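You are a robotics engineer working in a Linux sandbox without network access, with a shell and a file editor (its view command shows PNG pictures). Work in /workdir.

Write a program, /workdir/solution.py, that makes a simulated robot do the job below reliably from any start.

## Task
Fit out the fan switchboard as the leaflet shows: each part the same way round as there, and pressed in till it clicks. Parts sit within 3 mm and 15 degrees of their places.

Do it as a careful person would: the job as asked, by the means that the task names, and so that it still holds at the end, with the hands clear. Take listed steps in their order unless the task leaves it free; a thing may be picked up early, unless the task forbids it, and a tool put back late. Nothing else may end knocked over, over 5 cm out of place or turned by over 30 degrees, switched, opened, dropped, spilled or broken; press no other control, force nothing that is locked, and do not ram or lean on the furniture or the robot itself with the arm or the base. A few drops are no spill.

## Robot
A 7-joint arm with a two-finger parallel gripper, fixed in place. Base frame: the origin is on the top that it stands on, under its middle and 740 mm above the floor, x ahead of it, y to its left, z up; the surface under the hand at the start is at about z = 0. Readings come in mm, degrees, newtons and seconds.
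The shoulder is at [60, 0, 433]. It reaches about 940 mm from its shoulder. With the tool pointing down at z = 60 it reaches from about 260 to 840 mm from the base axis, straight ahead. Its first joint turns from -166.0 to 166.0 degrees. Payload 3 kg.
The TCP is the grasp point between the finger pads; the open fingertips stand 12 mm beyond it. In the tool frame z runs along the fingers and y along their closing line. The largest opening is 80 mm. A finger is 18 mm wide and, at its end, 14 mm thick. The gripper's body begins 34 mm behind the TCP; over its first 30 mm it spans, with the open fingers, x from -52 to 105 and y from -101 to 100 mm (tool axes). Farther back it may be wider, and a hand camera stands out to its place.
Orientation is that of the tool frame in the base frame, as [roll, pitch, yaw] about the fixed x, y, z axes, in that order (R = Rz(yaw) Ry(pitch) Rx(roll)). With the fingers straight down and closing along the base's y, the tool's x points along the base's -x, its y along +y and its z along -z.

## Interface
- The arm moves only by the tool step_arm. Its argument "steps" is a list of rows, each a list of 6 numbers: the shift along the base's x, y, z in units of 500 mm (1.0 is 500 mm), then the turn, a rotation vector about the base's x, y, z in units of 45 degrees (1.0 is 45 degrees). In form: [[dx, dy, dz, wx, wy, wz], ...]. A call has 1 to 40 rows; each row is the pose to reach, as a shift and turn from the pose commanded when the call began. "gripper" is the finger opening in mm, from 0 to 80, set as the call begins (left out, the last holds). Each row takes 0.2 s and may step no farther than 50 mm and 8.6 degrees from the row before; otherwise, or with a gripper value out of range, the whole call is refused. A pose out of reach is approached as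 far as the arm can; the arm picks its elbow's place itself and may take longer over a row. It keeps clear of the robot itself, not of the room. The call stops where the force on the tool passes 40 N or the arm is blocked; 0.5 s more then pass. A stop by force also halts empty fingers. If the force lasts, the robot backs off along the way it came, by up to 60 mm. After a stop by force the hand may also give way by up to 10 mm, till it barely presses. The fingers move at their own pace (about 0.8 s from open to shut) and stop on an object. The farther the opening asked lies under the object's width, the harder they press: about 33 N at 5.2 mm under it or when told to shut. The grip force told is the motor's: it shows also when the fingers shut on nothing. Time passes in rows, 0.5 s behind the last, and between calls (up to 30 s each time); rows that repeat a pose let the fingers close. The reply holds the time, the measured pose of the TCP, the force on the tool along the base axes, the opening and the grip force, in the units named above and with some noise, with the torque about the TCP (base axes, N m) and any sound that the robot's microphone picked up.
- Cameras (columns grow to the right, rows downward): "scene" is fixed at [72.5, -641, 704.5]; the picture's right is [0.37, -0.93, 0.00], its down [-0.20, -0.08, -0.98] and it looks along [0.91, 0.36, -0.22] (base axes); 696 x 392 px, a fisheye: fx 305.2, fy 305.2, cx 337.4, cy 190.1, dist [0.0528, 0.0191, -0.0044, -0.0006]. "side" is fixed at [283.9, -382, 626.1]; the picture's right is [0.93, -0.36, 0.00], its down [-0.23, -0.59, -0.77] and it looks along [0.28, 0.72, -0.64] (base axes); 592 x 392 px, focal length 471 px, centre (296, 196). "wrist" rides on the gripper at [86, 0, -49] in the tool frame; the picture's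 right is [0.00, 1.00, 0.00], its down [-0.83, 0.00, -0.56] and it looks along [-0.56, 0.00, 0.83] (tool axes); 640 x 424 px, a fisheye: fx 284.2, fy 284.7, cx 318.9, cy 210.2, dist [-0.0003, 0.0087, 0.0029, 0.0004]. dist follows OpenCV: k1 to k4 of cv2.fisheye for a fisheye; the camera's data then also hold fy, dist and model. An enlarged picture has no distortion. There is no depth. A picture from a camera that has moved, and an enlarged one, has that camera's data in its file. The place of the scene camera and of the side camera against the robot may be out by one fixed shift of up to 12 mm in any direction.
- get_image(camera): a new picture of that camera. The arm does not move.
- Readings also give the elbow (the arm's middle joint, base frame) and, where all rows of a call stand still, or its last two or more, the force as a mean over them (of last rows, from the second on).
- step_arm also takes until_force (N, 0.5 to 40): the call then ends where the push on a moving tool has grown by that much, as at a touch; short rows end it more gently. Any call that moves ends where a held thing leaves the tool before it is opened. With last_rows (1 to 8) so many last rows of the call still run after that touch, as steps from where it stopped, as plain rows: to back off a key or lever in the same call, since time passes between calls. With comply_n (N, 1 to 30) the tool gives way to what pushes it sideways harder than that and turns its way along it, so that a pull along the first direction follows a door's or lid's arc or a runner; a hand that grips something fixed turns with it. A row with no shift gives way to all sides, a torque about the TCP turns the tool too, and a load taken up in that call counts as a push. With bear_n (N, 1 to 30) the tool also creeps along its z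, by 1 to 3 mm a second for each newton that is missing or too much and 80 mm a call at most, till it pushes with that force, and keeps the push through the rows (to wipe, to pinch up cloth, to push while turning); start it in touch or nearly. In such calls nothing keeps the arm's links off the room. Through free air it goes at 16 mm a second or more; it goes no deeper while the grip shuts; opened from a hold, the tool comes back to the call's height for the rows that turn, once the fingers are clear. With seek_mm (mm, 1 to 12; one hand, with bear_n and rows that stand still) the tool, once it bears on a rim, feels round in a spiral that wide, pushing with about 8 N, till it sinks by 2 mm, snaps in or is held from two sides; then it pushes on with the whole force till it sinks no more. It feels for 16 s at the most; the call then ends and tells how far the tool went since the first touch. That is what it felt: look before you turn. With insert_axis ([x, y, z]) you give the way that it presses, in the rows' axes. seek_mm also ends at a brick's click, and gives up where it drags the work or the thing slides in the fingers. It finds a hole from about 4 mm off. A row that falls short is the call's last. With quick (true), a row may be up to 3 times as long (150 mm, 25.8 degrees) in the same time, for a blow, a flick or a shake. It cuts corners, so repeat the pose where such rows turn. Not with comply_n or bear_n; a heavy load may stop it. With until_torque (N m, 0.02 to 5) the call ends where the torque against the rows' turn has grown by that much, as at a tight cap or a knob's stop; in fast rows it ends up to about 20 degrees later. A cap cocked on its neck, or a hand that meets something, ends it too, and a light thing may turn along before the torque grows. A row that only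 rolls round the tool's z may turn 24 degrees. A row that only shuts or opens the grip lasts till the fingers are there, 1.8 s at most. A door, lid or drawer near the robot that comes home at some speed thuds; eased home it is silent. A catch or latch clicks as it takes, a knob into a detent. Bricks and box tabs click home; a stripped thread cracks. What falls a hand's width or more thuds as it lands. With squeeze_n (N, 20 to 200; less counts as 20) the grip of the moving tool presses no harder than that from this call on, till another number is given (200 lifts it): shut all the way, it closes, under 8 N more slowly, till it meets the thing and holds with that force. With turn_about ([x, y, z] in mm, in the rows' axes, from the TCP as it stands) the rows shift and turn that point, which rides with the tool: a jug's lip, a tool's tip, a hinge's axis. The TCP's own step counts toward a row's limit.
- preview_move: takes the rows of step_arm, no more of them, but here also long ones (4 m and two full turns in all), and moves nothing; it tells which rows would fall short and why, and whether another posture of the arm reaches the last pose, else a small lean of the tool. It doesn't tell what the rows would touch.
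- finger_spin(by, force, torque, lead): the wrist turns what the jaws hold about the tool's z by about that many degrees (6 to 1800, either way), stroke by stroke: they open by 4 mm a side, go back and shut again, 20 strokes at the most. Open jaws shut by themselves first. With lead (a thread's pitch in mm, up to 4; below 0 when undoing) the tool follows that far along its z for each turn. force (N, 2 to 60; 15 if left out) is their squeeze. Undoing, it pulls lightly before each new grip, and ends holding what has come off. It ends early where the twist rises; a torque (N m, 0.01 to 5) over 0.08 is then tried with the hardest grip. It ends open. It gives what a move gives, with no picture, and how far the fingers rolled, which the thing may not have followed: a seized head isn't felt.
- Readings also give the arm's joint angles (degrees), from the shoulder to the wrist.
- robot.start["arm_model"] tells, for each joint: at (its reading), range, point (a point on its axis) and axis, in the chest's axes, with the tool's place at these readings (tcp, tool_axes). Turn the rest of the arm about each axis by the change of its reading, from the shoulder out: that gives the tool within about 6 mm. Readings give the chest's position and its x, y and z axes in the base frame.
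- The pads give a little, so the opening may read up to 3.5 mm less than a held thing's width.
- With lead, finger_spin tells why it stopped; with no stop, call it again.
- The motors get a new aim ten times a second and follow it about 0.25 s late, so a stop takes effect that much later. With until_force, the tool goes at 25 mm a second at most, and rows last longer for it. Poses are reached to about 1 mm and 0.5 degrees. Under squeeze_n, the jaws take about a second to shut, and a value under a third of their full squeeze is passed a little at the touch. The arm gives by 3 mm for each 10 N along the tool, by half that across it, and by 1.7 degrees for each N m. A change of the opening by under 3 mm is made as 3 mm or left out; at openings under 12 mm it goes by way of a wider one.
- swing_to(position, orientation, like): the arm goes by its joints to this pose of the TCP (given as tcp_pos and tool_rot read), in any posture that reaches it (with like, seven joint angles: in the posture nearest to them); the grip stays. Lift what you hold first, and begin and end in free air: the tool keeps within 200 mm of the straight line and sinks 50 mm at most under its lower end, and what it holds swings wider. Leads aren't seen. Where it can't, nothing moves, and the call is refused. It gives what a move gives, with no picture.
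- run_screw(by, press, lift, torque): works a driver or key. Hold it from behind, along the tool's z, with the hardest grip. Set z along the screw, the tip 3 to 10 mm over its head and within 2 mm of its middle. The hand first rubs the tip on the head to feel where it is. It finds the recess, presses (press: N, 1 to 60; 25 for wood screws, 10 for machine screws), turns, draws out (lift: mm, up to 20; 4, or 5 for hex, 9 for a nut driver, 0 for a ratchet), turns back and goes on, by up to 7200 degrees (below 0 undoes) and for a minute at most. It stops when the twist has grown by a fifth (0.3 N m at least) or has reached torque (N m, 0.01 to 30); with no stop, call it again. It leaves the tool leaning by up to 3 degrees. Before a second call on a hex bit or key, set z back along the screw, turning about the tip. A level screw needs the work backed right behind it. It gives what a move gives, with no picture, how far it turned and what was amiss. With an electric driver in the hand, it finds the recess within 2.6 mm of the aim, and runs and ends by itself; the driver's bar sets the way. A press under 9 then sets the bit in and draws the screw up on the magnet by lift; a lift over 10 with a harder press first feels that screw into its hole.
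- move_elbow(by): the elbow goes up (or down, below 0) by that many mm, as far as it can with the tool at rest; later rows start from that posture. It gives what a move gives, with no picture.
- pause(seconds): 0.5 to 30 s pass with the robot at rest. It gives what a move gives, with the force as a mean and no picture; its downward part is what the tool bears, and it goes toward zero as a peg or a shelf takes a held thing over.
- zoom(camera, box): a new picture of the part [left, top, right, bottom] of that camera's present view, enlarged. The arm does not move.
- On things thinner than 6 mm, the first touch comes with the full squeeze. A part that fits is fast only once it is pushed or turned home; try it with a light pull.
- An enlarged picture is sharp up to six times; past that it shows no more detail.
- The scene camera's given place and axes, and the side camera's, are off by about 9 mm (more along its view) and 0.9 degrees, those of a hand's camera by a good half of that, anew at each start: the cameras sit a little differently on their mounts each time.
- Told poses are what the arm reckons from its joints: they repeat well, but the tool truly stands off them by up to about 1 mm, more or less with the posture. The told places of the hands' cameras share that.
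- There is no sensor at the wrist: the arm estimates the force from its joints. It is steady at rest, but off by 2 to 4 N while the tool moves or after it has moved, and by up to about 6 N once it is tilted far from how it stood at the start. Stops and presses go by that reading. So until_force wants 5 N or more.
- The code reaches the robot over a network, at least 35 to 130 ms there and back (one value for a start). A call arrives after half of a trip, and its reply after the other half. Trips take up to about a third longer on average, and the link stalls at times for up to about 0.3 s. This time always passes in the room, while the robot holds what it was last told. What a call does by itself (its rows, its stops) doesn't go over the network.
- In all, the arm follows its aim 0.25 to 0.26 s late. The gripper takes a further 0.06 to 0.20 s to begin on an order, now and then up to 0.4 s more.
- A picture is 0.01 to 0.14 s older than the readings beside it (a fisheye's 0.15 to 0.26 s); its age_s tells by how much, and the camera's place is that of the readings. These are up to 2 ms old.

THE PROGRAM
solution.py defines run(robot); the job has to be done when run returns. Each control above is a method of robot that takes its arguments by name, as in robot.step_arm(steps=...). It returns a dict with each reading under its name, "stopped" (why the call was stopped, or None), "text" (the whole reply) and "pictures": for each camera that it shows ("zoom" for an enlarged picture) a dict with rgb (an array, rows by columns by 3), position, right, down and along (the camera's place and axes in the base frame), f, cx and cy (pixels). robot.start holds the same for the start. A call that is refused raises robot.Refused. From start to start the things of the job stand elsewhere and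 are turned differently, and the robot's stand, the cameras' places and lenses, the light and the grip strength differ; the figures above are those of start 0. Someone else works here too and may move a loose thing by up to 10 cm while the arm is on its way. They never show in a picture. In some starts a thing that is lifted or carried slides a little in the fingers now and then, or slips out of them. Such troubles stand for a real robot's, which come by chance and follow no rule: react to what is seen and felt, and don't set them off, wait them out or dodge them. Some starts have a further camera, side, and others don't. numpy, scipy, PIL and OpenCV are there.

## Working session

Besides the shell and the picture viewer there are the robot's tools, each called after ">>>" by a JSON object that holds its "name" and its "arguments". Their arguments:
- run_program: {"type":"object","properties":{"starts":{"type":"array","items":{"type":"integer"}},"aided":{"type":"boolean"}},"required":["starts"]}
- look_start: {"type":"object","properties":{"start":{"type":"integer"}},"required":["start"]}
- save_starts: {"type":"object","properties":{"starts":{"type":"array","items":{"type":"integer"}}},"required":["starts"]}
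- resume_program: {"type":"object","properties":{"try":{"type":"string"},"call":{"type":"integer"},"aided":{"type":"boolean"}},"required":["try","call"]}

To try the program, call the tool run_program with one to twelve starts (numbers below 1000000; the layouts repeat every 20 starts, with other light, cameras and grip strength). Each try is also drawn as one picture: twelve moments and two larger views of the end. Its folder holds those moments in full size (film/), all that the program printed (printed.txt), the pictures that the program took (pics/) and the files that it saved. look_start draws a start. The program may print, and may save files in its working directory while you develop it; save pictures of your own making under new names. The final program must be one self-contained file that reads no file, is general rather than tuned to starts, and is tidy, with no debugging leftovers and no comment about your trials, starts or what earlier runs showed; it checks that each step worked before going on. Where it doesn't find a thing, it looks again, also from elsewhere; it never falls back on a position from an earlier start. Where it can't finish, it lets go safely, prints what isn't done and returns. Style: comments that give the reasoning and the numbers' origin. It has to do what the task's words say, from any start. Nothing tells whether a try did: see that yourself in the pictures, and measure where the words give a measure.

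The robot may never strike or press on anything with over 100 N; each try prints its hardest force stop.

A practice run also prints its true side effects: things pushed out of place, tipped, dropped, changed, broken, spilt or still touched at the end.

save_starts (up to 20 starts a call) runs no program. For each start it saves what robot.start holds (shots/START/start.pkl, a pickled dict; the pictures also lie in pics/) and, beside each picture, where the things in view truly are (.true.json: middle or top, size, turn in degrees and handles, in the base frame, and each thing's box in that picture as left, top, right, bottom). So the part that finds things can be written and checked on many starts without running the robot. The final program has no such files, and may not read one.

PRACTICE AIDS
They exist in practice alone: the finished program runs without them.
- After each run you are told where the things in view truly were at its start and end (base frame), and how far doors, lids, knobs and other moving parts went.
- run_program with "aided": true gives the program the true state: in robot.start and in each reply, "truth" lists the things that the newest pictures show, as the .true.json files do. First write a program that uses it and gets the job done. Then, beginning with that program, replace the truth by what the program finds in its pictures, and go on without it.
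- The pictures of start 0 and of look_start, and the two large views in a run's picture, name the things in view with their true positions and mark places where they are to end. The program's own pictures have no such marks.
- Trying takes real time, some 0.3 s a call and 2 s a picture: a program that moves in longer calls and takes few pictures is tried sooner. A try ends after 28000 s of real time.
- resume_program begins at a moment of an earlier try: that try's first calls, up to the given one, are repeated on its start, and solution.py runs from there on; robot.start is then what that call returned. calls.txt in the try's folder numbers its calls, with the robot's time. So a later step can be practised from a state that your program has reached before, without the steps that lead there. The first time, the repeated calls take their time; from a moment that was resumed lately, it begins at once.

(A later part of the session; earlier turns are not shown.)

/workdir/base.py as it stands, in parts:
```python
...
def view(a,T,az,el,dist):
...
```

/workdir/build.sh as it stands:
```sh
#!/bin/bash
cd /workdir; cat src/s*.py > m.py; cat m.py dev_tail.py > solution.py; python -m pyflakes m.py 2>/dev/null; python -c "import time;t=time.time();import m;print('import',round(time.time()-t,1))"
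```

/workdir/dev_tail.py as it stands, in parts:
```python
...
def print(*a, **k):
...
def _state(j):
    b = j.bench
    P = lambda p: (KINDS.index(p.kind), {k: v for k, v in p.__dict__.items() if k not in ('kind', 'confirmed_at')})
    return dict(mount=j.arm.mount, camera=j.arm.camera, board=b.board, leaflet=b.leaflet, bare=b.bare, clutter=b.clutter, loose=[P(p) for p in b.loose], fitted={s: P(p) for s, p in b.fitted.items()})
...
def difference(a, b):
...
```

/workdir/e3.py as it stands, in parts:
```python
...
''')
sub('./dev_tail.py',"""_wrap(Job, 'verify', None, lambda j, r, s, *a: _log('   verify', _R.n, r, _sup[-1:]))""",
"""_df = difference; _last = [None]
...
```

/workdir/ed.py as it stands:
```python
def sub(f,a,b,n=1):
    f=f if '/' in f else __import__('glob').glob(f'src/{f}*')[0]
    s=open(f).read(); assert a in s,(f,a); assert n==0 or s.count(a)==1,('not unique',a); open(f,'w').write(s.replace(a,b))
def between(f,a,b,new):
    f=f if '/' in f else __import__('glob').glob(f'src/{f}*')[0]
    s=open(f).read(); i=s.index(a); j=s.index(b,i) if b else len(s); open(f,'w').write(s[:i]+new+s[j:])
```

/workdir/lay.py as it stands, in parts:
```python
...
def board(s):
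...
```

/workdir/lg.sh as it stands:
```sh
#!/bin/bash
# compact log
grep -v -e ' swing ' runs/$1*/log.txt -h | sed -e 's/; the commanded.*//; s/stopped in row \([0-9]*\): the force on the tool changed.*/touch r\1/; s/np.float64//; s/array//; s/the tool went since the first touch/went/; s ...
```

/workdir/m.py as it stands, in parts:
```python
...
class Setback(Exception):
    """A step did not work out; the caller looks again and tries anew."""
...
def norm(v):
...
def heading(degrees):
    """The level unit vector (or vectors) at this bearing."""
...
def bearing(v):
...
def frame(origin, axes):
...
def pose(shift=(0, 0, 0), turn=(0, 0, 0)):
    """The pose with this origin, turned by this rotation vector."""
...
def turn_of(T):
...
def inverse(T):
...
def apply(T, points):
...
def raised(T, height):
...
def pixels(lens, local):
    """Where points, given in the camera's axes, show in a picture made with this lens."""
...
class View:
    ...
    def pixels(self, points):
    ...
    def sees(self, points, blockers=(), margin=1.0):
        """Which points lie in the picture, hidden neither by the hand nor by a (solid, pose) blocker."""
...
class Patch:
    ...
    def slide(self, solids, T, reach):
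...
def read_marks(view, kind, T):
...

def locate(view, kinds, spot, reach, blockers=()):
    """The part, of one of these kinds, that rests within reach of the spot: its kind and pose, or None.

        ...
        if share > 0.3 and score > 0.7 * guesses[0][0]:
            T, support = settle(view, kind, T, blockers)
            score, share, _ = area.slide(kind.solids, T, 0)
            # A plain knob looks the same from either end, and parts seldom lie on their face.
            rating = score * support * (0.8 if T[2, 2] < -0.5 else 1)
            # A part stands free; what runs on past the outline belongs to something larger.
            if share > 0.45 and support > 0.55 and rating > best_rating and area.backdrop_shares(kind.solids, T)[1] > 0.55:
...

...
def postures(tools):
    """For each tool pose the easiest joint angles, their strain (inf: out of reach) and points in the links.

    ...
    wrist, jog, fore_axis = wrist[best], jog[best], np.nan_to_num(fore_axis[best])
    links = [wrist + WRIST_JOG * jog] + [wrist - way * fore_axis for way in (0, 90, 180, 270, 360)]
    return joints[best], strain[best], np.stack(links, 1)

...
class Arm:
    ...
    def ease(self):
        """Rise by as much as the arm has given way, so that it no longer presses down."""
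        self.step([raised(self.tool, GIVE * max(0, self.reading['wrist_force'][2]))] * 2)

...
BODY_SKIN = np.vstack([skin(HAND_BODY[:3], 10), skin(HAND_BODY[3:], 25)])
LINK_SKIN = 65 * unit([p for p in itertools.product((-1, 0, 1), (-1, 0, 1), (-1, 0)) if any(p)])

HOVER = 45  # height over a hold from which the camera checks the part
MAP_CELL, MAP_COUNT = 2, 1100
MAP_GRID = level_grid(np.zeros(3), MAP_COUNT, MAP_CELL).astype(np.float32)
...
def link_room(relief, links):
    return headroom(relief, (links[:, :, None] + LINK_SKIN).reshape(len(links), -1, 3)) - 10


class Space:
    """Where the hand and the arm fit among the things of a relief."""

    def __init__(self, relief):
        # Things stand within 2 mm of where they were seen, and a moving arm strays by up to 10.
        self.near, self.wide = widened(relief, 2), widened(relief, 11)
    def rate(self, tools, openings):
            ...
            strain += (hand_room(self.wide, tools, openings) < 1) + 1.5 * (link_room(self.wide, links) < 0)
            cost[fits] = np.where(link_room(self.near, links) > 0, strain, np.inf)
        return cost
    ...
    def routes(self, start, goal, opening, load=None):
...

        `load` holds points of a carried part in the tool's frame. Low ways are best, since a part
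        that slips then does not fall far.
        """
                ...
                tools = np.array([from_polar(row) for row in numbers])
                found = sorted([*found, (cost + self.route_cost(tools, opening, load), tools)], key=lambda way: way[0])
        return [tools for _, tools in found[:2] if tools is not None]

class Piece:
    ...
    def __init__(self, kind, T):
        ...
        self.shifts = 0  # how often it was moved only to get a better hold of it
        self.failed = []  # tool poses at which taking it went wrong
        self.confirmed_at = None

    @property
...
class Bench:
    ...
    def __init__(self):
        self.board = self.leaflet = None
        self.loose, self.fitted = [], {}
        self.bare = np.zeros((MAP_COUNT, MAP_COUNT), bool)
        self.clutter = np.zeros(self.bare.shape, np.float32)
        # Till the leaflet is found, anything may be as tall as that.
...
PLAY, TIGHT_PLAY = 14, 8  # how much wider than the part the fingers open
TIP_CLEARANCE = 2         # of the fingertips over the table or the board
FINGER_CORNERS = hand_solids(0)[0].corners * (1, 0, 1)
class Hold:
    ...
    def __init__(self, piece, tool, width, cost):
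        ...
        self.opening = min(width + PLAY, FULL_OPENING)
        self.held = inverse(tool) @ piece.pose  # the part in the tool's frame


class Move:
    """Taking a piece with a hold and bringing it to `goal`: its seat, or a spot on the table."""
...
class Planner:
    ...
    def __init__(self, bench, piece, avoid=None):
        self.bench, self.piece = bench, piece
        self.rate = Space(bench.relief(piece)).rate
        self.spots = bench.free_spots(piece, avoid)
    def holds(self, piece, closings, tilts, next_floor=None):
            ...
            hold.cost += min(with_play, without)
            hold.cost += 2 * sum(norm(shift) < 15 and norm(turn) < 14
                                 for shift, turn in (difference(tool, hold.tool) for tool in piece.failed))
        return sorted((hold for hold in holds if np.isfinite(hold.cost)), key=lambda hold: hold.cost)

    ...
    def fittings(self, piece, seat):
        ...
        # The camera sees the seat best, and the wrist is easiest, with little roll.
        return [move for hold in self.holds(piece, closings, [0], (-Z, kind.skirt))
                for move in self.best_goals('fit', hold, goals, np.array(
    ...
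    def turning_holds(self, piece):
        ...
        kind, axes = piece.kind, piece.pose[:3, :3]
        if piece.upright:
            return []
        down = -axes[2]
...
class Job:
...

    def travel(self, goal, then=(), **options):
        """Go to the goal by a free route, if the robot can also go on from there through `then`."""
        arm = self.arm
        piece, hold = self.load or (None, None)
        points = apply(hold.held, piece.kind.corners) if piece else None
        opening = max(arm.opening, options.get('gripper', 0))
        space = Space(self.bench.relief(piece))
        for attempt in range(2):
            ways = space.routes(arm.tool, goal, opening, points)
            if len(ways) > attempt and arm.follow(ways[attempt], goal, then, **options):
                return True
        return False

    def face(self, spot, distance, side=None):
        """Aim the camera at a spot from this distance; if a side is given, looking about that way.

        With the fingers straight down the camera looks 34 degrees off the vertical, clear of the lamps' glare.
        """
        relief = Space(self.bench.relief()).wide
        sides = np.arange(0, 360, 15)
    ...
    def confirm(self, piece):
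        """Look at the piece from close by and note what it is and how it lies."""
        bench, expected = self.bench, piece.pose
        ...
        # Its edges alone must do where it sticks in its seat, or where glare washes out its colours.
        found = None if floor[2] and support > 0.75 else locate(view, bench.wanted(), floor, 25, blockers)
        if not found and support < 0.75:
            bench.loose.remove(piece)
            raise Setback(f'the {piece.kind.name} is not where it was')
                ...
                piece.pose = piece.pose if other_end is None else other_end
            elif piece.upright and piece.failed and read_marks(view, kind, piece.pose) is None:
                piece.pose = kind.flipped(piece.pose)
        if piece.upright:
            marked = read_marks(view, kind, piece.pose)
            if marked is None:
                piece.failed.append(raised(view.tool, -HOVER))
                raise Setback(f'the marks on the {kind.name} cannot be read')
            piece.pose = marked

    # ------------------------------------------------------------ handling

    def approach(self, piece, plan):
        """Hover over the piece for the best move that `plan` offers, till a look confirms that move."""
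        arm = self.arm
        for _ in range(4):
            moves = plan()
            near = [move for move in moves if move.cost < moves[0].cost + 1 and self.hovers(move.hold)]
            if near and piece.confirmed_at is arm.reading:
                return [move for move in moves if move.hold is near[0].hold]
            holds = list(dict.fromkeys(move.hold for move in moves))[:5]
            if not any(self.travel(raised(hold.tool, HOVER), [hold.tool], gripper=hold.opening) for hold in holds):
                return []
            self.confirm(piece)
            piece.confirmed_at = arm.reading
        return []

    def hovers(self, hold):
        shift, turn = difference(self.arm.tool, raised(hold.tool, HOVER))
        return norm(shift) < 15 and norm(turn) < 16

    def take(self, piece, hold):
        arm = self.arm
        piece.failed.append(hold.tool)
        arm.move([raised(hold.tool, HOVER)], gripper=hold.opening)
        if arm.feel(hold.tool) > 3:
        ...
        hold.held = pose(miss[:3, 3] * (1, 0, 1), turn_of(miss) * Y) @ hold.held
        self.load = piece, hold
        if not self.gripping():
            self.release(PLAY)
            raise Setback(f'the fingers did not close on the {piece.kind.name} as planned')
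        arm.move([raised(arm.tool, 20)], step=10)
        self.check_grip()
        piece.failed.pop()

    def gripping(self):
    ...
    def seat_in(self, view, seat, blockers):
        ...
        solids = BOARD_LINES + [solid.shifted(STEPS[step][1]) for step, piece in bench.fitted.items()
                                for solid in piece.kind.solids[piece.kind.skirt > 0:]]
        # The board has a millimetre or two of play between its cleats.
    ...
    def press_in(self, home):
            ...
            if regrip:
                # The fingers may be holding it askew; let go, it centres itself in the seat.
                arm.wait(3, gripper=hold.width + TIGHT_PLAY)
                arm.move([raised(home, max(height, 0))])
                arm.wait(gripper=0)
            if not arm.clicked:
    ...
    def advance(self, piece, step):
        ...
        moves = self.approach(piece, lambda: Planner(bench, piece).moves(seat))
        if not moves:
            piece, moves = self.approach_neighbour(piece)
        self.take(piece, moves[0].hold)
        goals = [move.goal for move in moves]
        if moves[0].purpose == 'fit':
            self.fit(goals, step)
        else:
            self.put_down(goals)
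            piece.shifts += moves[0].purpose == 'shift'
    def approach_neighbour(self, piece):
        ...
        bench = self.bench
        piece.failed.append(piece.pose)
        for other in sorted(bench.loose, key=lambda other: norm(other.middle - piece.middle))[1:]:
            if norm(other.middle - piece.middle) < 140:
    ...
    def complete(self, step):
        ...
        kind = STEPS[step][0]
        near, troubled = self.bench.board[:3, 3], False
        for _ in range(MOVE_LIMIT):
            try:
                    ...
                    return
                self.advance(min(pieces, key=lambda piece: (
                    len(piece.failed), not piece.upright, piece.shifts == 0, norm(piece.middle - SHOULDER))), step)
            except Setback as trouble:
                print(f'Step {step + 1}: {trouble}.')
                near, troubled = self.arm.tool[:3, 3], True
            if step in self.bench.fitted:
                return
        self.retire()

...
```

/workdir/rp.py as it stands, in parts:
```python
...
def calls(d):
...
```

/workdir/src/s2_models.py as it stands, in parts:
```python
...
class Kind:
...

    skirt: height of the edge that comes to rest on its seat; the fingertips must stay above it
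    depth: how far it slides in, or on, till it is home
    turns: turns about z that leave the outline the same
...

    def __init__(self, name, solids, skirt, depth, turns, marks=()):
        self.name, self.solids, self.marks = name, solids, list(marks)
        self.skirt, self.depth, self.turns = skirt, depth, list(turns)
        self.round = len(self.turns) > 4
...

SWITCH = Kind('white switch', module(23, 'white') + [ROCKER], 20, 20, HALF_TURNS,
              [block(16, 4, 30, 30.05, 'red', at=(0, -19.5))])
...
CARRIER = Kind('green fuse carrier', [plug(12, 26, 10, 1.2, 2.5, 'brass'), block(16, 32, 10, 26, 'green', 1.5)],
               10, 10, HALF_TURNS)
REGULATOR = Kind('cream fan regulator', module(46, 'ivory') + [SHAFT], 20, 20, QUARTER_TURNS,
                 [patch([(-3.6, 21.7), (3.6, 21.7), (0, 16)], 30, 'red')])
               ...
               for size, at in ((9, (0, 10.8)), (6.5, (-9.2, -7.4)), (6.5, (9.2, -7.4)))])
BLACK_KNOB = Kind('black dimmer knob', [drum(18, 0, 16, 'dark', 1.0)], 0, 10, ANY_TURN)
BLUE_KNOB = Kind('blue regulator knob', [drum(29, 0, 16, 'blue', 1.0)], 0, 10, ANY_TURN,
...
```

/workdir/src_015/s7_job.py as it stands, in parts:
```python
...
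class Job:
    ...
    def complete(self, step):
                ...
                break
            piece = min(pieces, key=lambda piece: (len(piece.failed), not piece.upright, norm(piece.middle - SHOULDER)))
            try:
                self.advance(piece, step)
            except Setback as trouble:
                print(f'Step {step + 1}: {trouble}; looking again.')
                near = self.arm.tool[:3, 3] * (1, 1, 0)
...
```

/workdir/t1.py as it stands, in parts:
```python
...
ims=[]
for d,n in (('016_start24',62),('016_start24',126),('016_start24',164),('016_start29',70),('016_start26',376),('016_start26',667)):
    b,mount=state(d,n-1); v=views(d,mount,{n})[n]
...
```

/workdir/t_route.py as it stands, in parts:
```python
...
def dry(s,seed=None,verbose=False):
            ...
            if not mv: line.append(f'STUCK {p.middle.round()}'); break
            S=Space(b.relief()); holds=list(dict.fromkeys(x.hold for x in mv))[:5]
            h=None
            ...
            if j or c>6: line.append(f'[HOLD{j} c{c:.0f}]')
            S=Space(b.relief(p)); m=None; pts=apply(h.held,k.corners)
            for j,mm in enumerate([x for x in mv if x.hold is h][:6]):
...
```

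View /workdir/v/a.png

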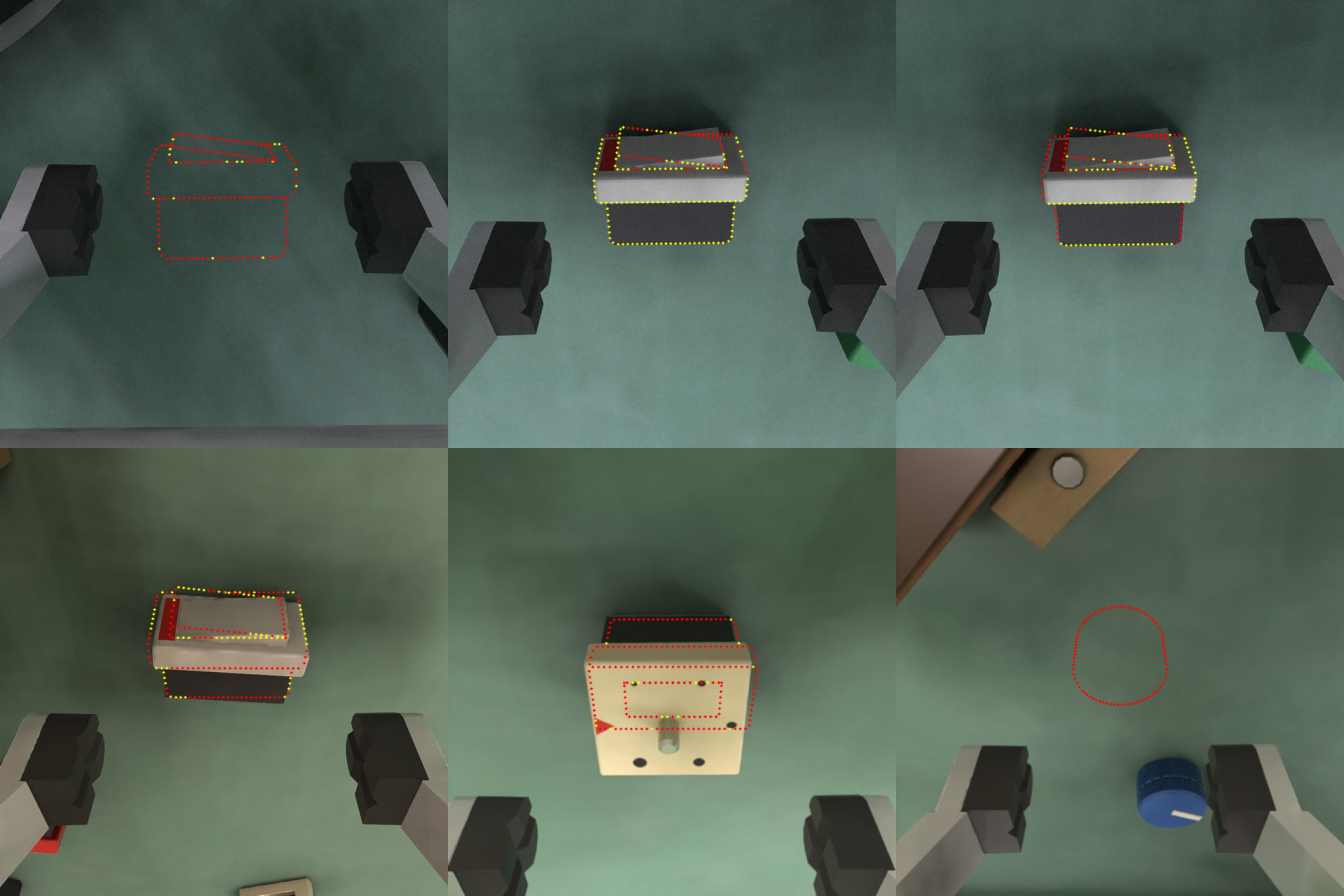

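```bash
cd /workdir; ./lg.sh 016_start25 230 | sed -n '/step 9 white socket/,$p' | head -24; python - <<'E'
from rp import *
C=calls('016_start25')
for n in range(606,623):
    nm,kw,r=C[n]
    if 'joint angles' in r:
        T=toolof(r); j,s,l=postures(T[None]); print(n,nm,len(kw.get('steps',[])),polar(T).round(),r['joint angles'],'model',j[0].round(),s.round(1),r['width'],r['wrist_force'])
for d,n in (('016_start26',335),('016_start29',550)):
    C=calls(d); r=C[n][2]; print(r['text'][r['text'].find('stopped'):][:420].replace('\n','|')); print(polar(toolof(r)).round(),r['tcp_pos'],'goal z',C[n-1][2]['tcp_pos'][2]+500*C[n][1]['steps'][-1][2],r['torque'],len(C[n][1]['steps']), 'body low',apply(toolof(r),BODY_SKIN)[:,2].min())
E
```

```text
== 582 t1046 step 9 white socket [186.1 39. 0.1] up1.00 y-177
 PREVIEW 583 (row 13: the arm would meet the robot's body; short by 20.0 mm and 0.0 degrees; another posture of the arm reaches the last pose)
 PREVIEW 584 (row 13: the arm would meet the robot's body; short by 20.0 mm and 0.0 degrees; another posture of the arm reaches the last pose)
 PREVIEW 585 (row 13: the arm would meet the robot's body; short by 36.0 mm and 0.0 degrees; no clear posture reaches the last pose from here; it does with the tool turned b
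 PREVIEW 586 (row 13: the arm would meet the robot's body; short by 36.0 mm and 0.0 degrees; no clear posture reaches the last pose from here; it does with the tool turned b
 PREVIEW 587 (row 13: the arm would meet the robot's body; short by 48.0 mm and 0.0 degrees; no clear posture reaches the last pose from here; it does with the tool turned b
 PREVIEW 588 (row 13: the arm would meet the robot's body; short by 48.0 mm and 0.0 degrees; no clear posture reaches the last pose from here; it does with the tool turned b
 PREVIEW 589 (row 12: joint 4 at its end (1 is at the shoulder); short by 15.0 mm and 2.0 degrees; no clear posture reaches the last pose from here; it does with the tool tu
 PREVIEW 590 (row 12: the arm would meet the robot's body; short by 7.0 mm and 0.0 degrees; no clear posture reaches the last pose from here; it does with the tool turned by
 confirm 594 [-0.5 -0.5 0.2] [-0. 0. 5.3] [0.99, 0.28, 1.0]
 take 598 [ 22. 239. 16. 5. 24. 12.] w 28.9 reads 28.1 cost 0.2
 put 604 [ 48. 440. 62. -2. 24. -5.]
== 604 t1071 step 9 white socket [186.1 39. 0.1] up1.00 y-177
 PREVIEW 605 (row 15: the arm would meet the robot's body; short by 23.0 mm and 0.0 degrees; another posture of the arm reaches the last pose)
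 PREVIEW 606 (row 15: the arm would meet the robot's body; short by 23.0 mm and 0.0 degrees; another posture of the arm reaches the last pose)
 PREVIEW 607 (row 15: the arm would meet the robot's body; short by 39.0 mm and 0.0 degrees; no clear posture reaches the last pose from here; it does with the tool turned b
 PREVIEW 608 (row 15: the arm would meet the robot's body; short by 39.0 mm and 0.0 degrees; no clear posture reaches the last pose from here; it does with the tool turned b
 PREVIEW 609 (row 15: the arm would meet the robot's body; short by 50.0 mm and 0.0 degrees; no clear posture reaches the last pose from here; it does with the tool turned b
 PREVIEW 610 (row 15: the arm would meet the robot's body; short by 50.0 mm and 0.0 degrees; no clear posture reaches the last pose from here; it does with the tool turned b
 confirm 616 [-0.3 0.1 -0.2] [ -0.5 0.7 178.8] [1.0, 0.97, 0.66]
 SETBACK 621 in take the fingers did not close on the white socket as planned
PRINT Step 10: the fingers did not close on the white socket as planned.
 scan 624 [188. 39.] + [] - []
== 624 t1099 step 9 white socket [186. 38.6 -0.1] up1.00 y2
612 step_arm 19 [ 33. 292. 141.  -3.  31. -92.] [21.2, 14.4, 11.4, 152.8, -7.6, 44.6, -84.8] model [ 38.  14.  -4. 153.  -2.  44. -89.] [0.] 73.1 [-0.4, 1.9, -1.5]
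614 step_arm 17 [  17.  134.  141.   -4.   38. -186.] [96.5, 15.1, -64.2, 173.8, 25.6, 42.4, -200.5] model [ -50.   12.   59.  174.  -25.   42. -166.] [4.5] 73.1 [-1.9, 1.9, -1.0]
615 step_arm 3 [  17.  134.   72.   -4.   39. -186.] [58.6, 30.5, -21.9, 166.4, 38.5, 30.7, -208.7] model [  11.   26.    4.  168.  -17.   26. -171.] [0.9] 73.1 [0.2, 1.9, -2.8]
617 step_arm 2 [  17.  134.   72.   -3.   39. -185.] [57.7, 30.3, -21.6, 166.5, 39.3, 30.5, -209.0] model [   9.   26.    5.  168.  -18.   25. -170.] [0.9] 73.1 [-2.2, 1.4, -1.5]
618 step_arm 11 [  17.  134.   27.   -3.   39. -185.] [40.5, 39.6, -8.0, 161.8, 34.6, 21.3, -205.9] model [  20.   38.   -1.  164.   -3.   17. -180.] [0.2] 73.1 [-1.0, 1.4, -2.0]
619 step_arm 2 [  17.  134.   27.   -3.   39. -185.] [40.5, 39.6, -7.9, 161.8, 34.6, 21.2, -205.9] model [  20.   38.   -2.  164.   -3.   17. -180.] [0.2] 46.1 [-0.9, 1.4, -1.8]
620 step_arm 3 [  17.  133.   27.   -3.   39. -185.] [40.5, 39.6, -7.9, 161.8, 34.6, 21.2, -205.9] model [  20.   38.   -1.  164.   -3.   17. -180.] [0.2] 73.1 [-0.9, 1.4, -2.0]
621 step_arm 5 [  17.  134.   72.   -3.   39. -185.] [41.1, 27.4, -12.2, 167.8, 22.6, 26.1, -197.3] model [  11.   26.    3.  168.  -14.   25. -172.] [0.9] 73.1 [-2.9, 1.6, -0.5]
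622 step_arm 4 [  17.  134.   72.   -3.   39. -185.] [41.1, 27.5, -12.2, 167.8, 22.6, 26.1, -197.3] model [  11.   26.    3.  168.  -14.   25. -172.] [0.9] 73.1 [-2.8, 1.6, -0.6]
stopped in row 11: the force on the tool passed its limit at 40 N (the readings are from after the stop); the commanded pose is now the measured one
[ 42. 631.  15. -20. -22.  41.] [529.0, 421.6, 15.2] goal z 14.6905 [-0.09, -0.16, 0.06] 11 body low 15.194808949223349
stopped in row 11: the force on the tool passed its limit at 40 N (the readings are from after the stop); the commanded pose is now the measured one
[ 25. 214.  15.  -6.  19. -18.] [253.1, 91.8, 15.2] goal z 15.341000000000001 [0.11, 0.0, -0.05] 11 body low 40.72791076416287
```

```bash
cd /workdir; cat > t1.py <<'E'
from rp import *
import re
rows=[];pv=[]
def gap(T,op):
    P=np.vstack([apply(T,BODY_SKIN),apply(T,FINGER_SKIN+op/2*Y),apply(T,(FINGER_SKIN+op/2*Y)*(1,-1,1))])
    lo,hi=STAND[0].corners.min(0),STAND[0].corners.max(0)
    d=norm(np.maximum(lo-P,P-hi).clip(0)); k=d.argmin()
    return round(d[k],1),apply(inverse(T),P[k]).round(),round(norm(P[P[:,2]>100,:2]).min() if (P[:,2]>100).any() else 0)
for d in sorted(glob.glob('runs/01[56]_*')):
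    C=calls(d); last=None
    for n,(nm,kw,r) in enumerate(C):
        if isinstance(r,str): continue
        if nm=='step_arm' and 'until_force' in kw and C[n+1][0]=='step_arm' and last['width']>r['width']-1 and r['finger_force']<5:
            T=toolof(r); rows.append((norm(polar(T)[3:5]),apply(T,FINGER_CORNERS)[:,2].min(),bool(r['stopped'])))
        if nm=='preview_move':
            T0=toolof(last); s=np.array(kw['steps'][-1]); T=frame(T0[:3,3]+500*s[:3],pose(turn=45*s[3:])[:3,:3]@T0[:3,:3])
            m=re.search(r'row (\d+): the arm would meet the robot.s body; short by ([\d.]+)',r['text'])
            g=gap(T,last['width'])
            if g[0]<60 and (m or 'fall short' not in r['text']): pv.append((g[0],d[-7:],polar(T).round().tolist(),g[1].tolist(),g[2],(int(m[1])-len(kw['steps']),float(m[2])) if m else 'ok'))
        if 'tcp_pos' in r: last=r
R=np.array(rows); R=R[R[:,1]<5]
for a,b in ((0,5),(5,18),(18,28),(28,36),(36,60)):
    k=(R[:,0]>=a)&(R[:,0]<b); print(a,b,k.sum(),int(R[k,2].sum()),R[k&(R[:,2]>0),1].round(1))
seen=set()
for p in sorted(pv,key=lambda p:p[0]):
    key=tuple(p[2])
    if key not in seen: seen.add(key); print(*p)
E
python t1.py | head -60
```

```text
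0 5 43 0 []
5 18 15 0 []
18 28 68 1 [1.7]
28 36 59 2 [0.9 1.6]
36 60 18 1 [2.3]
4.1 start25 [17.0, 134.0, 28.0, -4.0, 36.0, -6.0] [18.0, 101.0, -34.0] 144 (-2, 7.0)
5.7 start25 [17.0, 134.0, 27.0, -3.0, 36.0, -5.0] [18.0, 101.0, -34.0] 144 (-1, 248.0)
5.9 start25 [17.0, 134.0, 27.0, -4.0, 39.0, -6.0] [18.0, 101.0, -34.0] 150 (-1, 48.0)
5.9 start25 [17.0, 134.0, 27.0, -4.0, 39.0, -186.0] [-18.0, -101.0, -34.0] 183 ok
7.6 start25 [17.0, 134.0, 27.0, -3.0, 39.0, -5.0] [18.0, 101.0, -34.0] 150 (-1, 48.0)
7.9 start25 [17.0, 134.0, 27.0, -4.0, 42.0, -6.0] [18.0, 101.0, -34.0] 156 (-1, 36.0)
8.7 start27 [52.0, 241.0, 16.0, 1.0, 25.0, 2.0] [96.0, 15.0, -55.0] 212 ok
9.1 _start2 [-21.0, 238.0, 16.0, 27.0, -2.0, -85.0] [31.0, 101.0, -100.0] 190 ok
9.6 start25 [17.0, 134.0, 27.0, -4.0, 42.0, -5.0] [18.0, 101.0, -34.0] 156 (-1, 36.0)
9.9 start25 [17.0, 134.0, 27.0, -5.0, 45.0, -6.0] [18.0, 101.0, -34.0] 161 (-1, 20.0)
10.1 _start3 [70.0, 275.0, 16.0, -8.0, 24.0, -200.0] [-52.0, -12.0, -49.0] 275 ok
11.3 start28 [-41.0, 248.0, 15.0, -46.0, -19.0, -113.0] [23.0, 101.0, -59.0] 186 ok
11.6 start25 [17.0, 134.0, 27.0, -4.0, 45.0, -5.0] [18.0, 101.0, -34.0] 161 (-1, 20.0)
11.8 _start4 [-99.0, 197.0, 16.0, 14.0, 26.0, -151.0] [-21.0, 101.0, -45.0] 161 ok
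13.3 start25 [48.0, 263.0, 18.0, 14.0, 14.0, 45.0] [96.0, 15.0, -55.0] 237 ok
16.6 start24 [-99.0, 194.0, 15.0, 19.0, 35.0, 29.0] [21.0, -101.0, -45.0] 158 ok
21.1 _start2 [26.0, 171.0, 16.0, -2.0, 35.0, -184.0] [-20.0, -101.0, -41.0] 224 ok
26.5 start29 [46.0, 253.0, 28.0, 11.0, 22.0, 26.0] [96.0, 15.0, -55.0] 227 ok
30.4 start29 [26.0, 214.0, 15.0, -6.0, 19.0, -18.0] [21.0, 101.0, -45.0] 192 ok
32.1 start24 [-25.0, 239.0, 15.0, 37.0, 25.0, 56.0] [21.0, -101.0, -45.0] 244 ok
32.5 _start4 [-25.0, 240.0, 15.0, 37.0, 25.0, 56.0] [21.0, -101.0, -45.0] 245 ok
34.3 _start2 [28.0, 256.0, 34.0, -0.0, 0.0, 120.0] [-24.0, -101.0, -59.0] 206 ok
36.9 start25 [-29.0, 185.0, 15.0, 1.0, 40.0, 1.0] [96.0, -15.0, -55.0] 199 ok
37.6 start25 [17.0, 134.0, 122.0, -4.0, 42.0, -95.0] [-6.0, 37.0, 12.0] 137 (-4, 0.0)
40.6 start28 [-90.0, 266.0, 14.0, -0.0, 0.0, -60.0] [27.0, 101.0, -90.0] 185 ok
43.9 start28 [-44.0, 244.0, 14.0, -0.0, 0.0, -206.0] [-52.0, -12.0, -61.0] 237 ok
45.6 _start1 [38.0, 294.0, 15.0, -2.0, 5.0, -20.0] [27.0, 101.0, -90.0] 253 ok
46.2 start26 [37.0, 298.0, 34.0, -0.0, -0.0, 108.0] [25.0, -101.0, -68.0] 243 ok
47.7 start25 [-10.0, 238.0, 34.0, -0.0, -0.0, 116.0] [-26.0, -101.0, -70.0] 194 ok
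47.8 _start1 [57.0, 386.0, 34.0, 0.0, -0.0, 30.0] [111.0, -15.0, -75.0] 315 ok
48.2 start26 [35.0, 294.0, 34.0, -0.0, -0.0, -73.0] [-26.0, 101.0, -70.0] 240 ok
48.7 _start1 [55.0, 385.0, 34.0, -0.0, 0.0, 30.0] [111.0, -15.0, -75.0] 315 ok
49.2 start24 [0.0, 238.0, 15.0, -14.0, 5.0, 108.0] [-22.0, -101.0, -49.0] 202 ok
49.3 start24 [0.0, 238.0, 15.0, -14.0, 5.0, -72.0] [21.0, 101.0, -45.0] 202 ok
50.6 start28 [-103.0, 233.0, 27.0, -11.0, 28.0, -21.0] [96.0, 15.0, -55.0] 168 ok
56.2 start27 [33.0, 265.0, 14.0, 0.0, -0.0, -117.0] [-30.0, 101.0, -93.0] 217 ok
57.3 start28 [-45.0, 308.0, 74.0, 0.0, -0.0, -95.0] [10.0, 101.0, -34.0] 252 ok
```

```bash
cd /workdir; cat > e4.py <<'E'
from ed import *
# ---- grip line
sub('s2',"    skirt: height of the edge that comes to rest on its seat; the fingertips must stay above it\n",
 "    grip: the fingertips stay above this height, to clear the seat even if the part slides up in the push\n")
sub('s2',"def __init__(self, name, solids, skirt, depth, turns, marks=()):","def __init__(self, name, solids, grip, depth, turns, marks=()):")
sub('s2',"self.skirt, self.depth, self.turns = skirt, depth, list(turns)","self.grip, self.depth, self.turns = grip, depth, list(turns)")
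s=open('src/s2_models.py').read()
s=s.replace("20, 20, HALF_TURNS","22.5, 20, HALF_TURNS").replace("20, 20, QUARTER_TURNS","22.5, 20, QUARTER_TURNS").replace("10, 10, HALF_TURNS","14, 10, HALF_TURNS").replace("0, 10, ANY_TURN","6, 10, ANY_TURN")
open('src/s2_models.py','w').write(s)
sub('s7',"piece.kind.solids[piece.kind.skirt > 0:]]","piece.kind.solids[0 if piece.kind.round else 1:]]")
sub('s6',"(-Z, kind.skirt))","(-Z, kind.grip - TIP_CLEARANCE))")
sub('s6',"TIP_CLEARANCE = 2         # of the fingertips over the table or the board","TIP_CLEARANCE = 3         # of the fingertips over the table")
sub('s7',"""                # The fingers may be holding it askew; let go, it centres itself in the seat.
                arm.wait(3, gripper=hold.width + TIGHT_PLAY)
                arm.move([raised(home, max(height, 0))])
""","""                # The fingers may hold it askew, or have slid down onto the seat: take it anew, higher up.
                arm.wait(3, gripper=hold.width + TIGHT_PLAY)
                arm.move([raised(home, max(height, 0) + 3)])
""")
# ---- arm model: forearm bulge and elbow
sub('s4',"""    links = [wrist + WRIST_JOG * jog] + [wrist - way * fore_axis for way in (0, 90, 180, 270, 360)]
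""","""    bulge = 60 * np.cross(jog, z[:, 0])  # the forearm holds the wrist from one side
    links = ([wrist + WRIST_JOG * jog, wrist + bulge, wrist + bulge - 120 * fore_axis]
             + [wrist - way * fore_axis for way in (0, 90, 180, 270, FOREARM)])
""")
sub('s4',"and points in the links.","and points in the links, up to the elbow.")
sub('s5',"""    return headroom(relief, (links[:, :, None] + LINK_SKIN).reshape(len(links), -1, 3)) - 10
""","""    points = (links[:, :, None] + LINK_SKIN).reshape(len(links), -1, 3)
    return np.minimum(headroom(relief, points), headroom(relief, links[:, -1:] + ELBOW_SKIN)) - 10
""")
sub('s5',"""if any(p)])
""","""if any(p)])
# The elbow's housing stands out by 120 mm, and the robot may put it 50 mm aside of where it is expected.
ELBOW_SKIN = 170 * heading(np.arange(0, 360, 30))
""")
# ---- memory of mishaps
sub('s5','''    """Where the hand and the arm fit among the things of a relief."""

    def __init__(self, relief):
''','''    """Where the hand and the arm fit among the things on the bench, but for the piece that is handled."""

    def __init__(self, bench, without=None):
        relief, self.mishaps = bench.relief(without), bench.mishaps
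''')
sub('s5',"""            cost[fits] = np.where(link_room(self.near""","""            for T in self.mishaps:
                strain += 2 * ((norm(tools[:, :3, 3] - T[:3, 3]) < 20) & (norm(turn_of(tools @ inverse(T))) < 14))
            cost[fits] = np.where(link_room(self.near""")
sub('s5',"        self.failed = []  # tool poses at which taking it went wrong\n","        self.setbacks = 0\n")
sub('s5',"        self.loose, self.fitted = [], {}\n","        self.loose, self.fitted = [], {}\n        self.mishaps = []  # tool poses that could not be reached, or at which something went wrong\n")
sub('s6',"Space(bench.relief(piece)).rate","Space(bench, piece).rate")
sub('s6',"""            hold.cost += 2 * sum(norm(shift) < 15 and norm(turn) < 14
                                 for shift, turn in (difference(tool, hold.tool) for tool in piece.failed))
""","")
sub('s6',"""        self.held = inverse(tool) @ piece.pose  # the part in the tool's frame
""","""        self.held = inverse(tool) @ piece.pose  # the part in the tool's frame
        # Taken across its corners, a part swivels till a flat side lies on each pad.
        self.swivelled = np.ptp(piece.corners @ heading(bearing(tool[:3, 1]) + np.arange(-45, 46, 3)).T, axis=0).min()
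""")
sub('s7',"Space(self.bench.relief(piece))","Space(self.bench, piece)")
sub('s7',"Space(self.bench.relief()).wide","Space(self.bench).wide")
between('s7',"    def travel(","    def face(",'''    def travel(self, goal, then=(), **options):
        """Go to the goal by a free route, if the robot can also go on from there through `then`."""
        arm, bench = self.arm, self.bench
        piece, hold = self.load or (None, None)
        points = apply(hold.held, piece.kind.corners) if piece else None
        opening = max(arm.opening, options.get('gripper', 0))
        space = Space(bench, piece)
        # The pose counts as a mishap till it is reached, so that the next plan prefers another one.
        bench.mishaps.append([goal, *then][-1])
        for attempt in range(2):
            ways = space.routes(arm.tool, goal, opening, points)
            if len(ways) > attempt and arm.follow(ways[attempt], goal, then, **options):
                bench.mishaps.pop()
                return True
        return False

''')
sub('s7',"""            holds = list(dict.fromkeys(move.hold for move in moves))[:5]
            if not any(self.travel(raised(hold.tool, HOVER), [hold.tool], gripper=hold.opening) for hold in holds):
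                return []
            self.confirm(piece)
            piece.confirmed_at = arm.reading
        return []
""","""            if not moves:
                break
            holds = list(dict.fromkeys(move.hold for move in moves))[:3]
            if any(self.travel(raised(hold.tool, HOVER), [hold.tool], gripper=hold.opening) for hold in holds):
                self.confirm(piece)
                confirmed_at = arm.reading
        return []
""")
sub('s7',"""        arm = self.arm
        for _ in range(4):
            moves = plan()""","""        arm, confirmed_at = self.arm, None
        for _ in range(6):
            moves = plan()""")
sub('s7',"if near and piece.confirmed_at is arm.reading:","if near and confirmed_at is arm.reading:")
sub('s5',"        self.confirmed_at = None\n","")
sub('s7',"        piece.failed.append(hold.tool)\n","        self.bench.mishaps.append(hold.tool)\n")
sub('s7',"        piece.failed.pop()\n","        self.bench.mishaps.pop()\n")
sub('s7',"""        self.load = piece, hold
        if not self.gripping():""","""        hold.width = np.clip(arm.opening + 1, hold.swivelled, hold.width)
        self.load = piece, hold
        if not self.gripping():""")
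sub('s7',"""            self.release(PLAY)
""","""            hold.width = hold.opening
            self.release(0)
""")
sub('s7',"elif piece.upright and piece.failed and","elif piece.upright and piece.setbacks and")
sub('s7',"                piece.failed.append(raised(view.tool, -HOVER))\n","                bench.mishaps.append(raised(view.tool, -HOVER))\n")
sub('s7',"        piece.failed.append(piece.pose)\n","")
sub('s7',"""                self.advance(min(pieces, key=lambda piece: (
                    len(piece.failed), not piece.upright, piece.shifts == 0, norm(piece.middle - SHOULDER))), step)
""","""                piece = min(pieces, key=lambda piece: (
                    piece.setbacks, not piece.upright, piece.shifts == 0, norm(piece.middle - SHOULDER)))
                self.advance(piece, step)
                piece.setbacks = 0
""")
sub('s7',"""                near, troubled = self.arm.tool[:3, 3], True
""","""                near, troubled = self.arm.tool[:3, 3], True
                if piece:
                    piece.setbacks += 1
""")
sub('s7',"        near, troubled = self.bench.board[:3, 3], False\n","        near, piece, troubled = self.bench.board[:3, 3], None, False\n")
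# ---- identification
sub('s3',"def locate(view, kinds, spot, reach, blockers=()):","def locate(view, kinds, spot, reach, blockers=(), expected=None):")
sub('s3',"""            T, support = settle(view, kind, T, blockers)
            score, share, _ = area.slide(kind.solids, T, 0)
            # A plain knob looks the same from either end, and parts seldom lie on their face.
            rating = score * support * (0.8 if T[2, 2] < -0.5 else 1)
""","""            # A switch's rocker slopes, so its edges differ from its twin's.
            twins = [T @ pose(turn=turn * Z) for turn in (HALF_TURNS if kind is SWITCH else [0])]
            T, support = max((settle(view, kind, twin, blockers) for twin in twins), key=lambda fit: fit[1])
            score, share, _ = area.slide(kind.solids, T, 0)
            # Parts seldom lie on their face, and in shade white passes for grey.
            rating = score * support * (0.8 if T[2, 2] < -0.5 else 1) * (1.25 if kind is expected else 1)
""")
sub('s7',"""        found = None if floor[2] and support > 0.75 else locate(view, bench.wanted(), floor, 25, blockers)
""","""        found = None if floor[2] and support > 0.75 else locate(
            view, bench.wanted(), floor, 25, blockers, None if piece.setbacks else piece.kind)
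""")
sub('./dev_tail.py',"if k not in ('kind', 'confirmed_at')","if k != 'kind'")
E
python e4.py; sed -i 's/S=Space(b.relief())/S=Space(b)/; s/S=Space(b.relief(p))/S=Space(b,p)/' t_route.py; sed -i 's/S\[.bare.\],S\[.clutter.\]$/S["bare"],S["clutter"].astype(np.float32)/' rp.py; ./build.sh; cat > t2.py <<'E'
from rp import *
import t_scan,re,sys
# re-run survey scans and all confirms of earlier tries with the present vision
for d in sorted(glob.glob(f'runs/{sys.argv[1]}*')):
    d=d[5:]; s=int(d.split('start')[1])
    L=open(f'runs/{d}/log.txt').read(); ns=[int(x) for x in re.findall(r'scan (\d+)',L.split('survey')[0])]
    b,mount=state(d,ns[-1]); b.loose=[]; b.bare[:]=False; b.clutter=np.zeros(b.bare.shape,np.float32)
    for n,v in views(d,mount,set(ns)).items(): b.scan(v,v.eye-v.pose[:3,2]*v.eye[2]/v.pose[2,2])
    print(d,len(b.loose),[x for x in t_scan.check(b,s) if 'as' not in x or x.split(' as ')[0] not in x.split(' as ')[1]])
E
python t2.py 016; cat > t1.py <<'E'
from rp import *
ims=[]
for d,n in (('016_start24',126),('016_start24',164),('016_start29',70)):
    b,mount=state(d,n-1); v=views(d,mount,{n})[n]
    p=min(b.loose,key=lambda p:norm(v.pixels(p.middle)-320)+norm(p.middle-v.eye))
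    bl=b.furniture()+b.blockers(p.middle,p)
    print(locate(v,b.wanted(),p.middle*(1,1,0),25,bl)[0].name)
for d,n,k,c in (('016_start26',40,REGULATOR,(299,178)),('016_start29',38,REGULATOR,(311,264)),('016_start24',32,BLUE_KNOB,(252,-652))):
    b,mount=state(d,80); c=np.array([*c,0.])
    V=views(d,mount,set(range(24,60))); v=[v for v in V.values() if v.sees(c[None])[0] and 'dist' not in v.picture and norm(v.eye-c)<520][0]
    ims.append(draw(v,[(k.solids,pose(c))],1))
b,mount=state('016_start28',549); ims.append(views('016_start28',mount,{550})[550].picture['rgb'][:,:,::-1].copy())
tile(ims,2,s=.8)
E
python t1.py
```

```text
import 0.5
016_start24 12 []
016_start25 12 []
016_start26 12 ['cream fan regulator as ivory fuse holder [  2.9 -10.5  -0. ] 0deg']
016_start27 12 []
016_start28 12 []
016_start29 12 ['cream fan regulator as white socket [ 0.2 -0.3 -0.2] 0deg']
white switch
white switch
white switch
```

View /workdir/v/a.png

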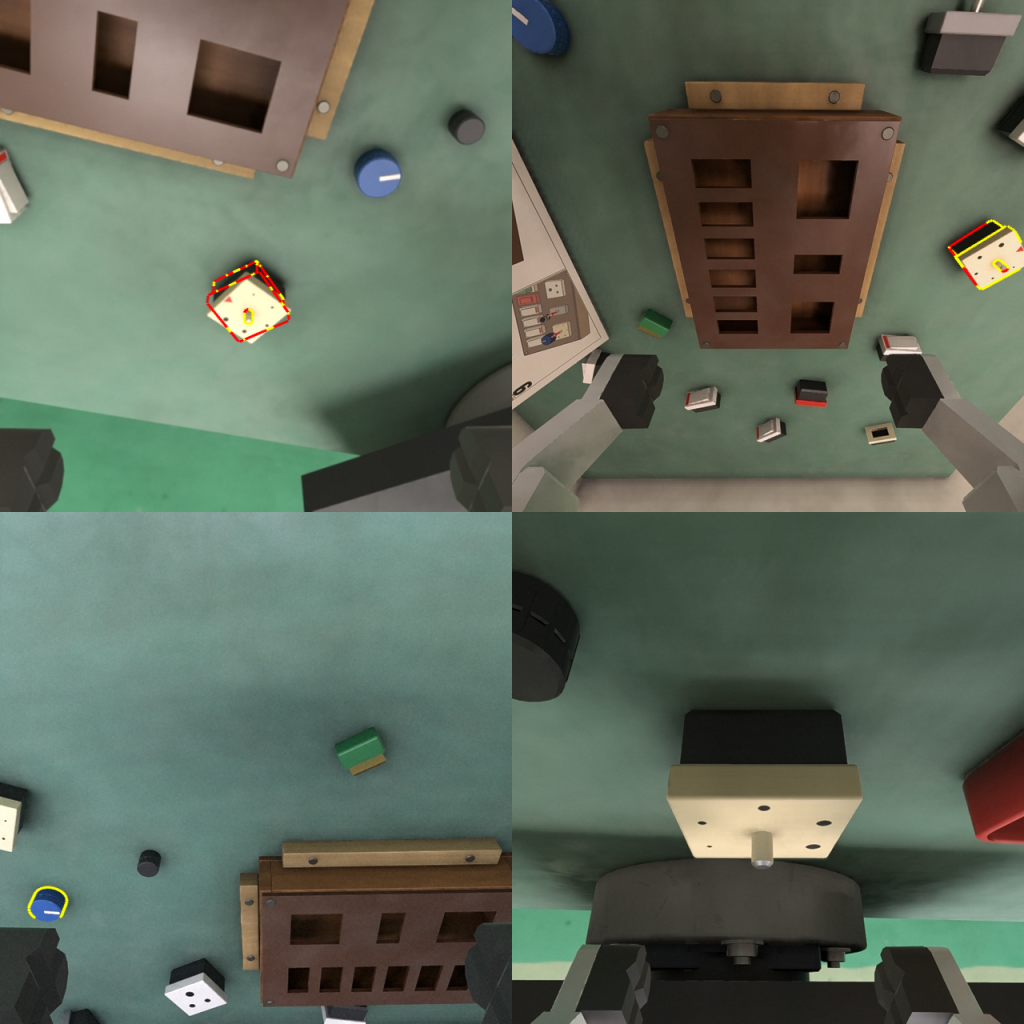

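```bash
cd /workdir; cat > t1.py <<'E'
from rp import *
tot=np.zeros(3)
for d in sorted(glob.glob('runs/01[56]_*')):
    if '24' in d: continue
    C=calls(d); b,_=state(d[5:],9999); last=None; acc=np.zeros(3)
    for n,(nm,kw,r) in enumerate(C):
        if isinstance(r,str): continue
        if nm=='step_arm' and last['finger_force']>10 and last['width']>8 and len(kw)==1:
            P=np.array(last['tcp_pos'])+500*np.array([[0]*6]+kw['steps'])[:,:3]; L=norm(np.diff(P,axis=0)); q=apply(inverse(b.board),P[1:])
            over=(abs(q[:,0])<125)&(abs(q[:,1])<95); acc+=[L.sum(),L[over].sum(),0]
        if 'tcp_pos' in r: last=r
    print(d,acc.round()); tot+=acc
print(tot[1]/tot[0])
E
python t1.py
```

```text
runs/015_start1 [8958. 1929.    0.]
runs/015_start2 [8282. 2167.    0.]
runs/015_start3 [7061. 1836.    0.]
runs/015_start4 [5264.  922.    0.]
runs/016_start25 [8641. 2325.    0.]
runs/016_start26 [7686. 2404.    0.]
runs/016_start27 [7840. 2299.    0.]
runs/016_start28 [8901. 2517.    0.]
runs/016_start29 [9063. 2432.    0.]
0.2626493037559676
```

```bash
cd /workdir; cat > e5.py <<'E'
from ed import *
between('s7',"        if piece.upright:\n            marked = read_marks","    # ------------------------------------------------------------ handling","""        marked = read_marks(view, kind, piece.pose)
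        if marked is not None:
            piece.pose = marked
        return marked is not None

""")
sub('s7','''"""Look at the piece from close by and note what it is and how it lies."""''','''"""Look at the piece from close by and note what it is and how it lies. Tells whether its marks were read."""''')
between('s7',"    def approach(self","    def hovers(",'''    def approach(self, piece, plan):
        """Hover over the piece for the best move that `plan` offers, till a look confirms that move."""
        seen = read = False
        for _ in range(6):
            moves = plan()
            if not moves:
                break
            near = [move for move in moves if move.cost < moves[0].cost + 1 and self.hovers(move.hold)]
            if near and seen:
                if near[0].purpose == 'fit' and not read:
                    self.bench.mishaps.append(near[0].hold.tool)
                    raise Setback(f'the marks on the {piece.kind.name} cannot be read')
                return [move for move in moves if move.hold is near[0].hold]
            holds = list(dict.fromkeys(move.hold for move in moves))[:3]
            seen = any(self.travel(raised(hold.tool, HOVER), [hold.tool], gripper=hold.opening) for hold in holds)
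            if seen:
                read = self.confirm(piece)
        return []

''')
sub('s5',"""        relief, self.mishaps = bench.relief(without), bench.mishaps
""","""        relief, self.fixed, self.mishaps = bench.relief(without), bench.fixed, bench.mishaps
""")
sub('s5',"""                found = sorted([*found, (cost + self.route_cost(tools, opening, load), tools)], key=lambda way: way[0])
""","""                cost += self.route_cost(tools, opening, load)
                if load is not None:
                    cost += (norm(np.diff(tools[:, :3, 3], axis=0)) * (self.fixed[cells(tools[1:, :3, 3])] > 0)).sum() / 100
                found = sorted([*found, (cost, tools)], key=lambda way: way[0])
""")
sub('s5',"""Low ways are best, since a part
        that slips then does not fall far.""","""As any careful person would,
        the arm carries it low, and over the bare table rather than over other things.""")
E
python e5.py; ./build.sh; export OMP_NUM_THREADS=1 OPENBLAS_NUM_THREADS=1; (python t_route.py - 0 1 2 3 4 5 6 7 8 9 > o1.txt 2>&1 &) ; python t_route.py - 10 11 12 13 14 15 16 17 18 19 > o2.txt 2>&1; sleep 25; cat o1.txt o2.txt
```

```text
import 0.4
start 0 None moves 24 worst 3.2
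start 1 None moves 27 worst 4.5
start 2 None moves 23 worst 3.3
start 3 None moves 28 worst 4.9
start 4 None moves 25 worst 2.4
start 5 None moves 26 worst 2.8
start 6 None moves 21 worst 3.4
start 7 None moves 26 worst 4.8
start 8 None moves 24 worst 4.2
start 9 None moves 26 worst 4.1
start 10 None moves 23 worst 4.5
  grey dimmer  [HOLD1 c8] [GOAL0 c8] turn(3.8 w45+14 r264 t45>r439 t38) fit(1.1 w45+14 r435 t0>r370 t0)
start 11 None moves 24 worst 3.2
start 12 None moves 22 worst 4.1
start 13 None moves 26 worst 3.9
start 14 None moves 25 worst 3.3
start 15 None moves 24 worst 2.7
start 16 None moves 26 worst 3.9
start 17 None moves 26 worst 2.8
start 18 None moves 26 worst 3.0
start 19 None moves 23 worst 2.7
```

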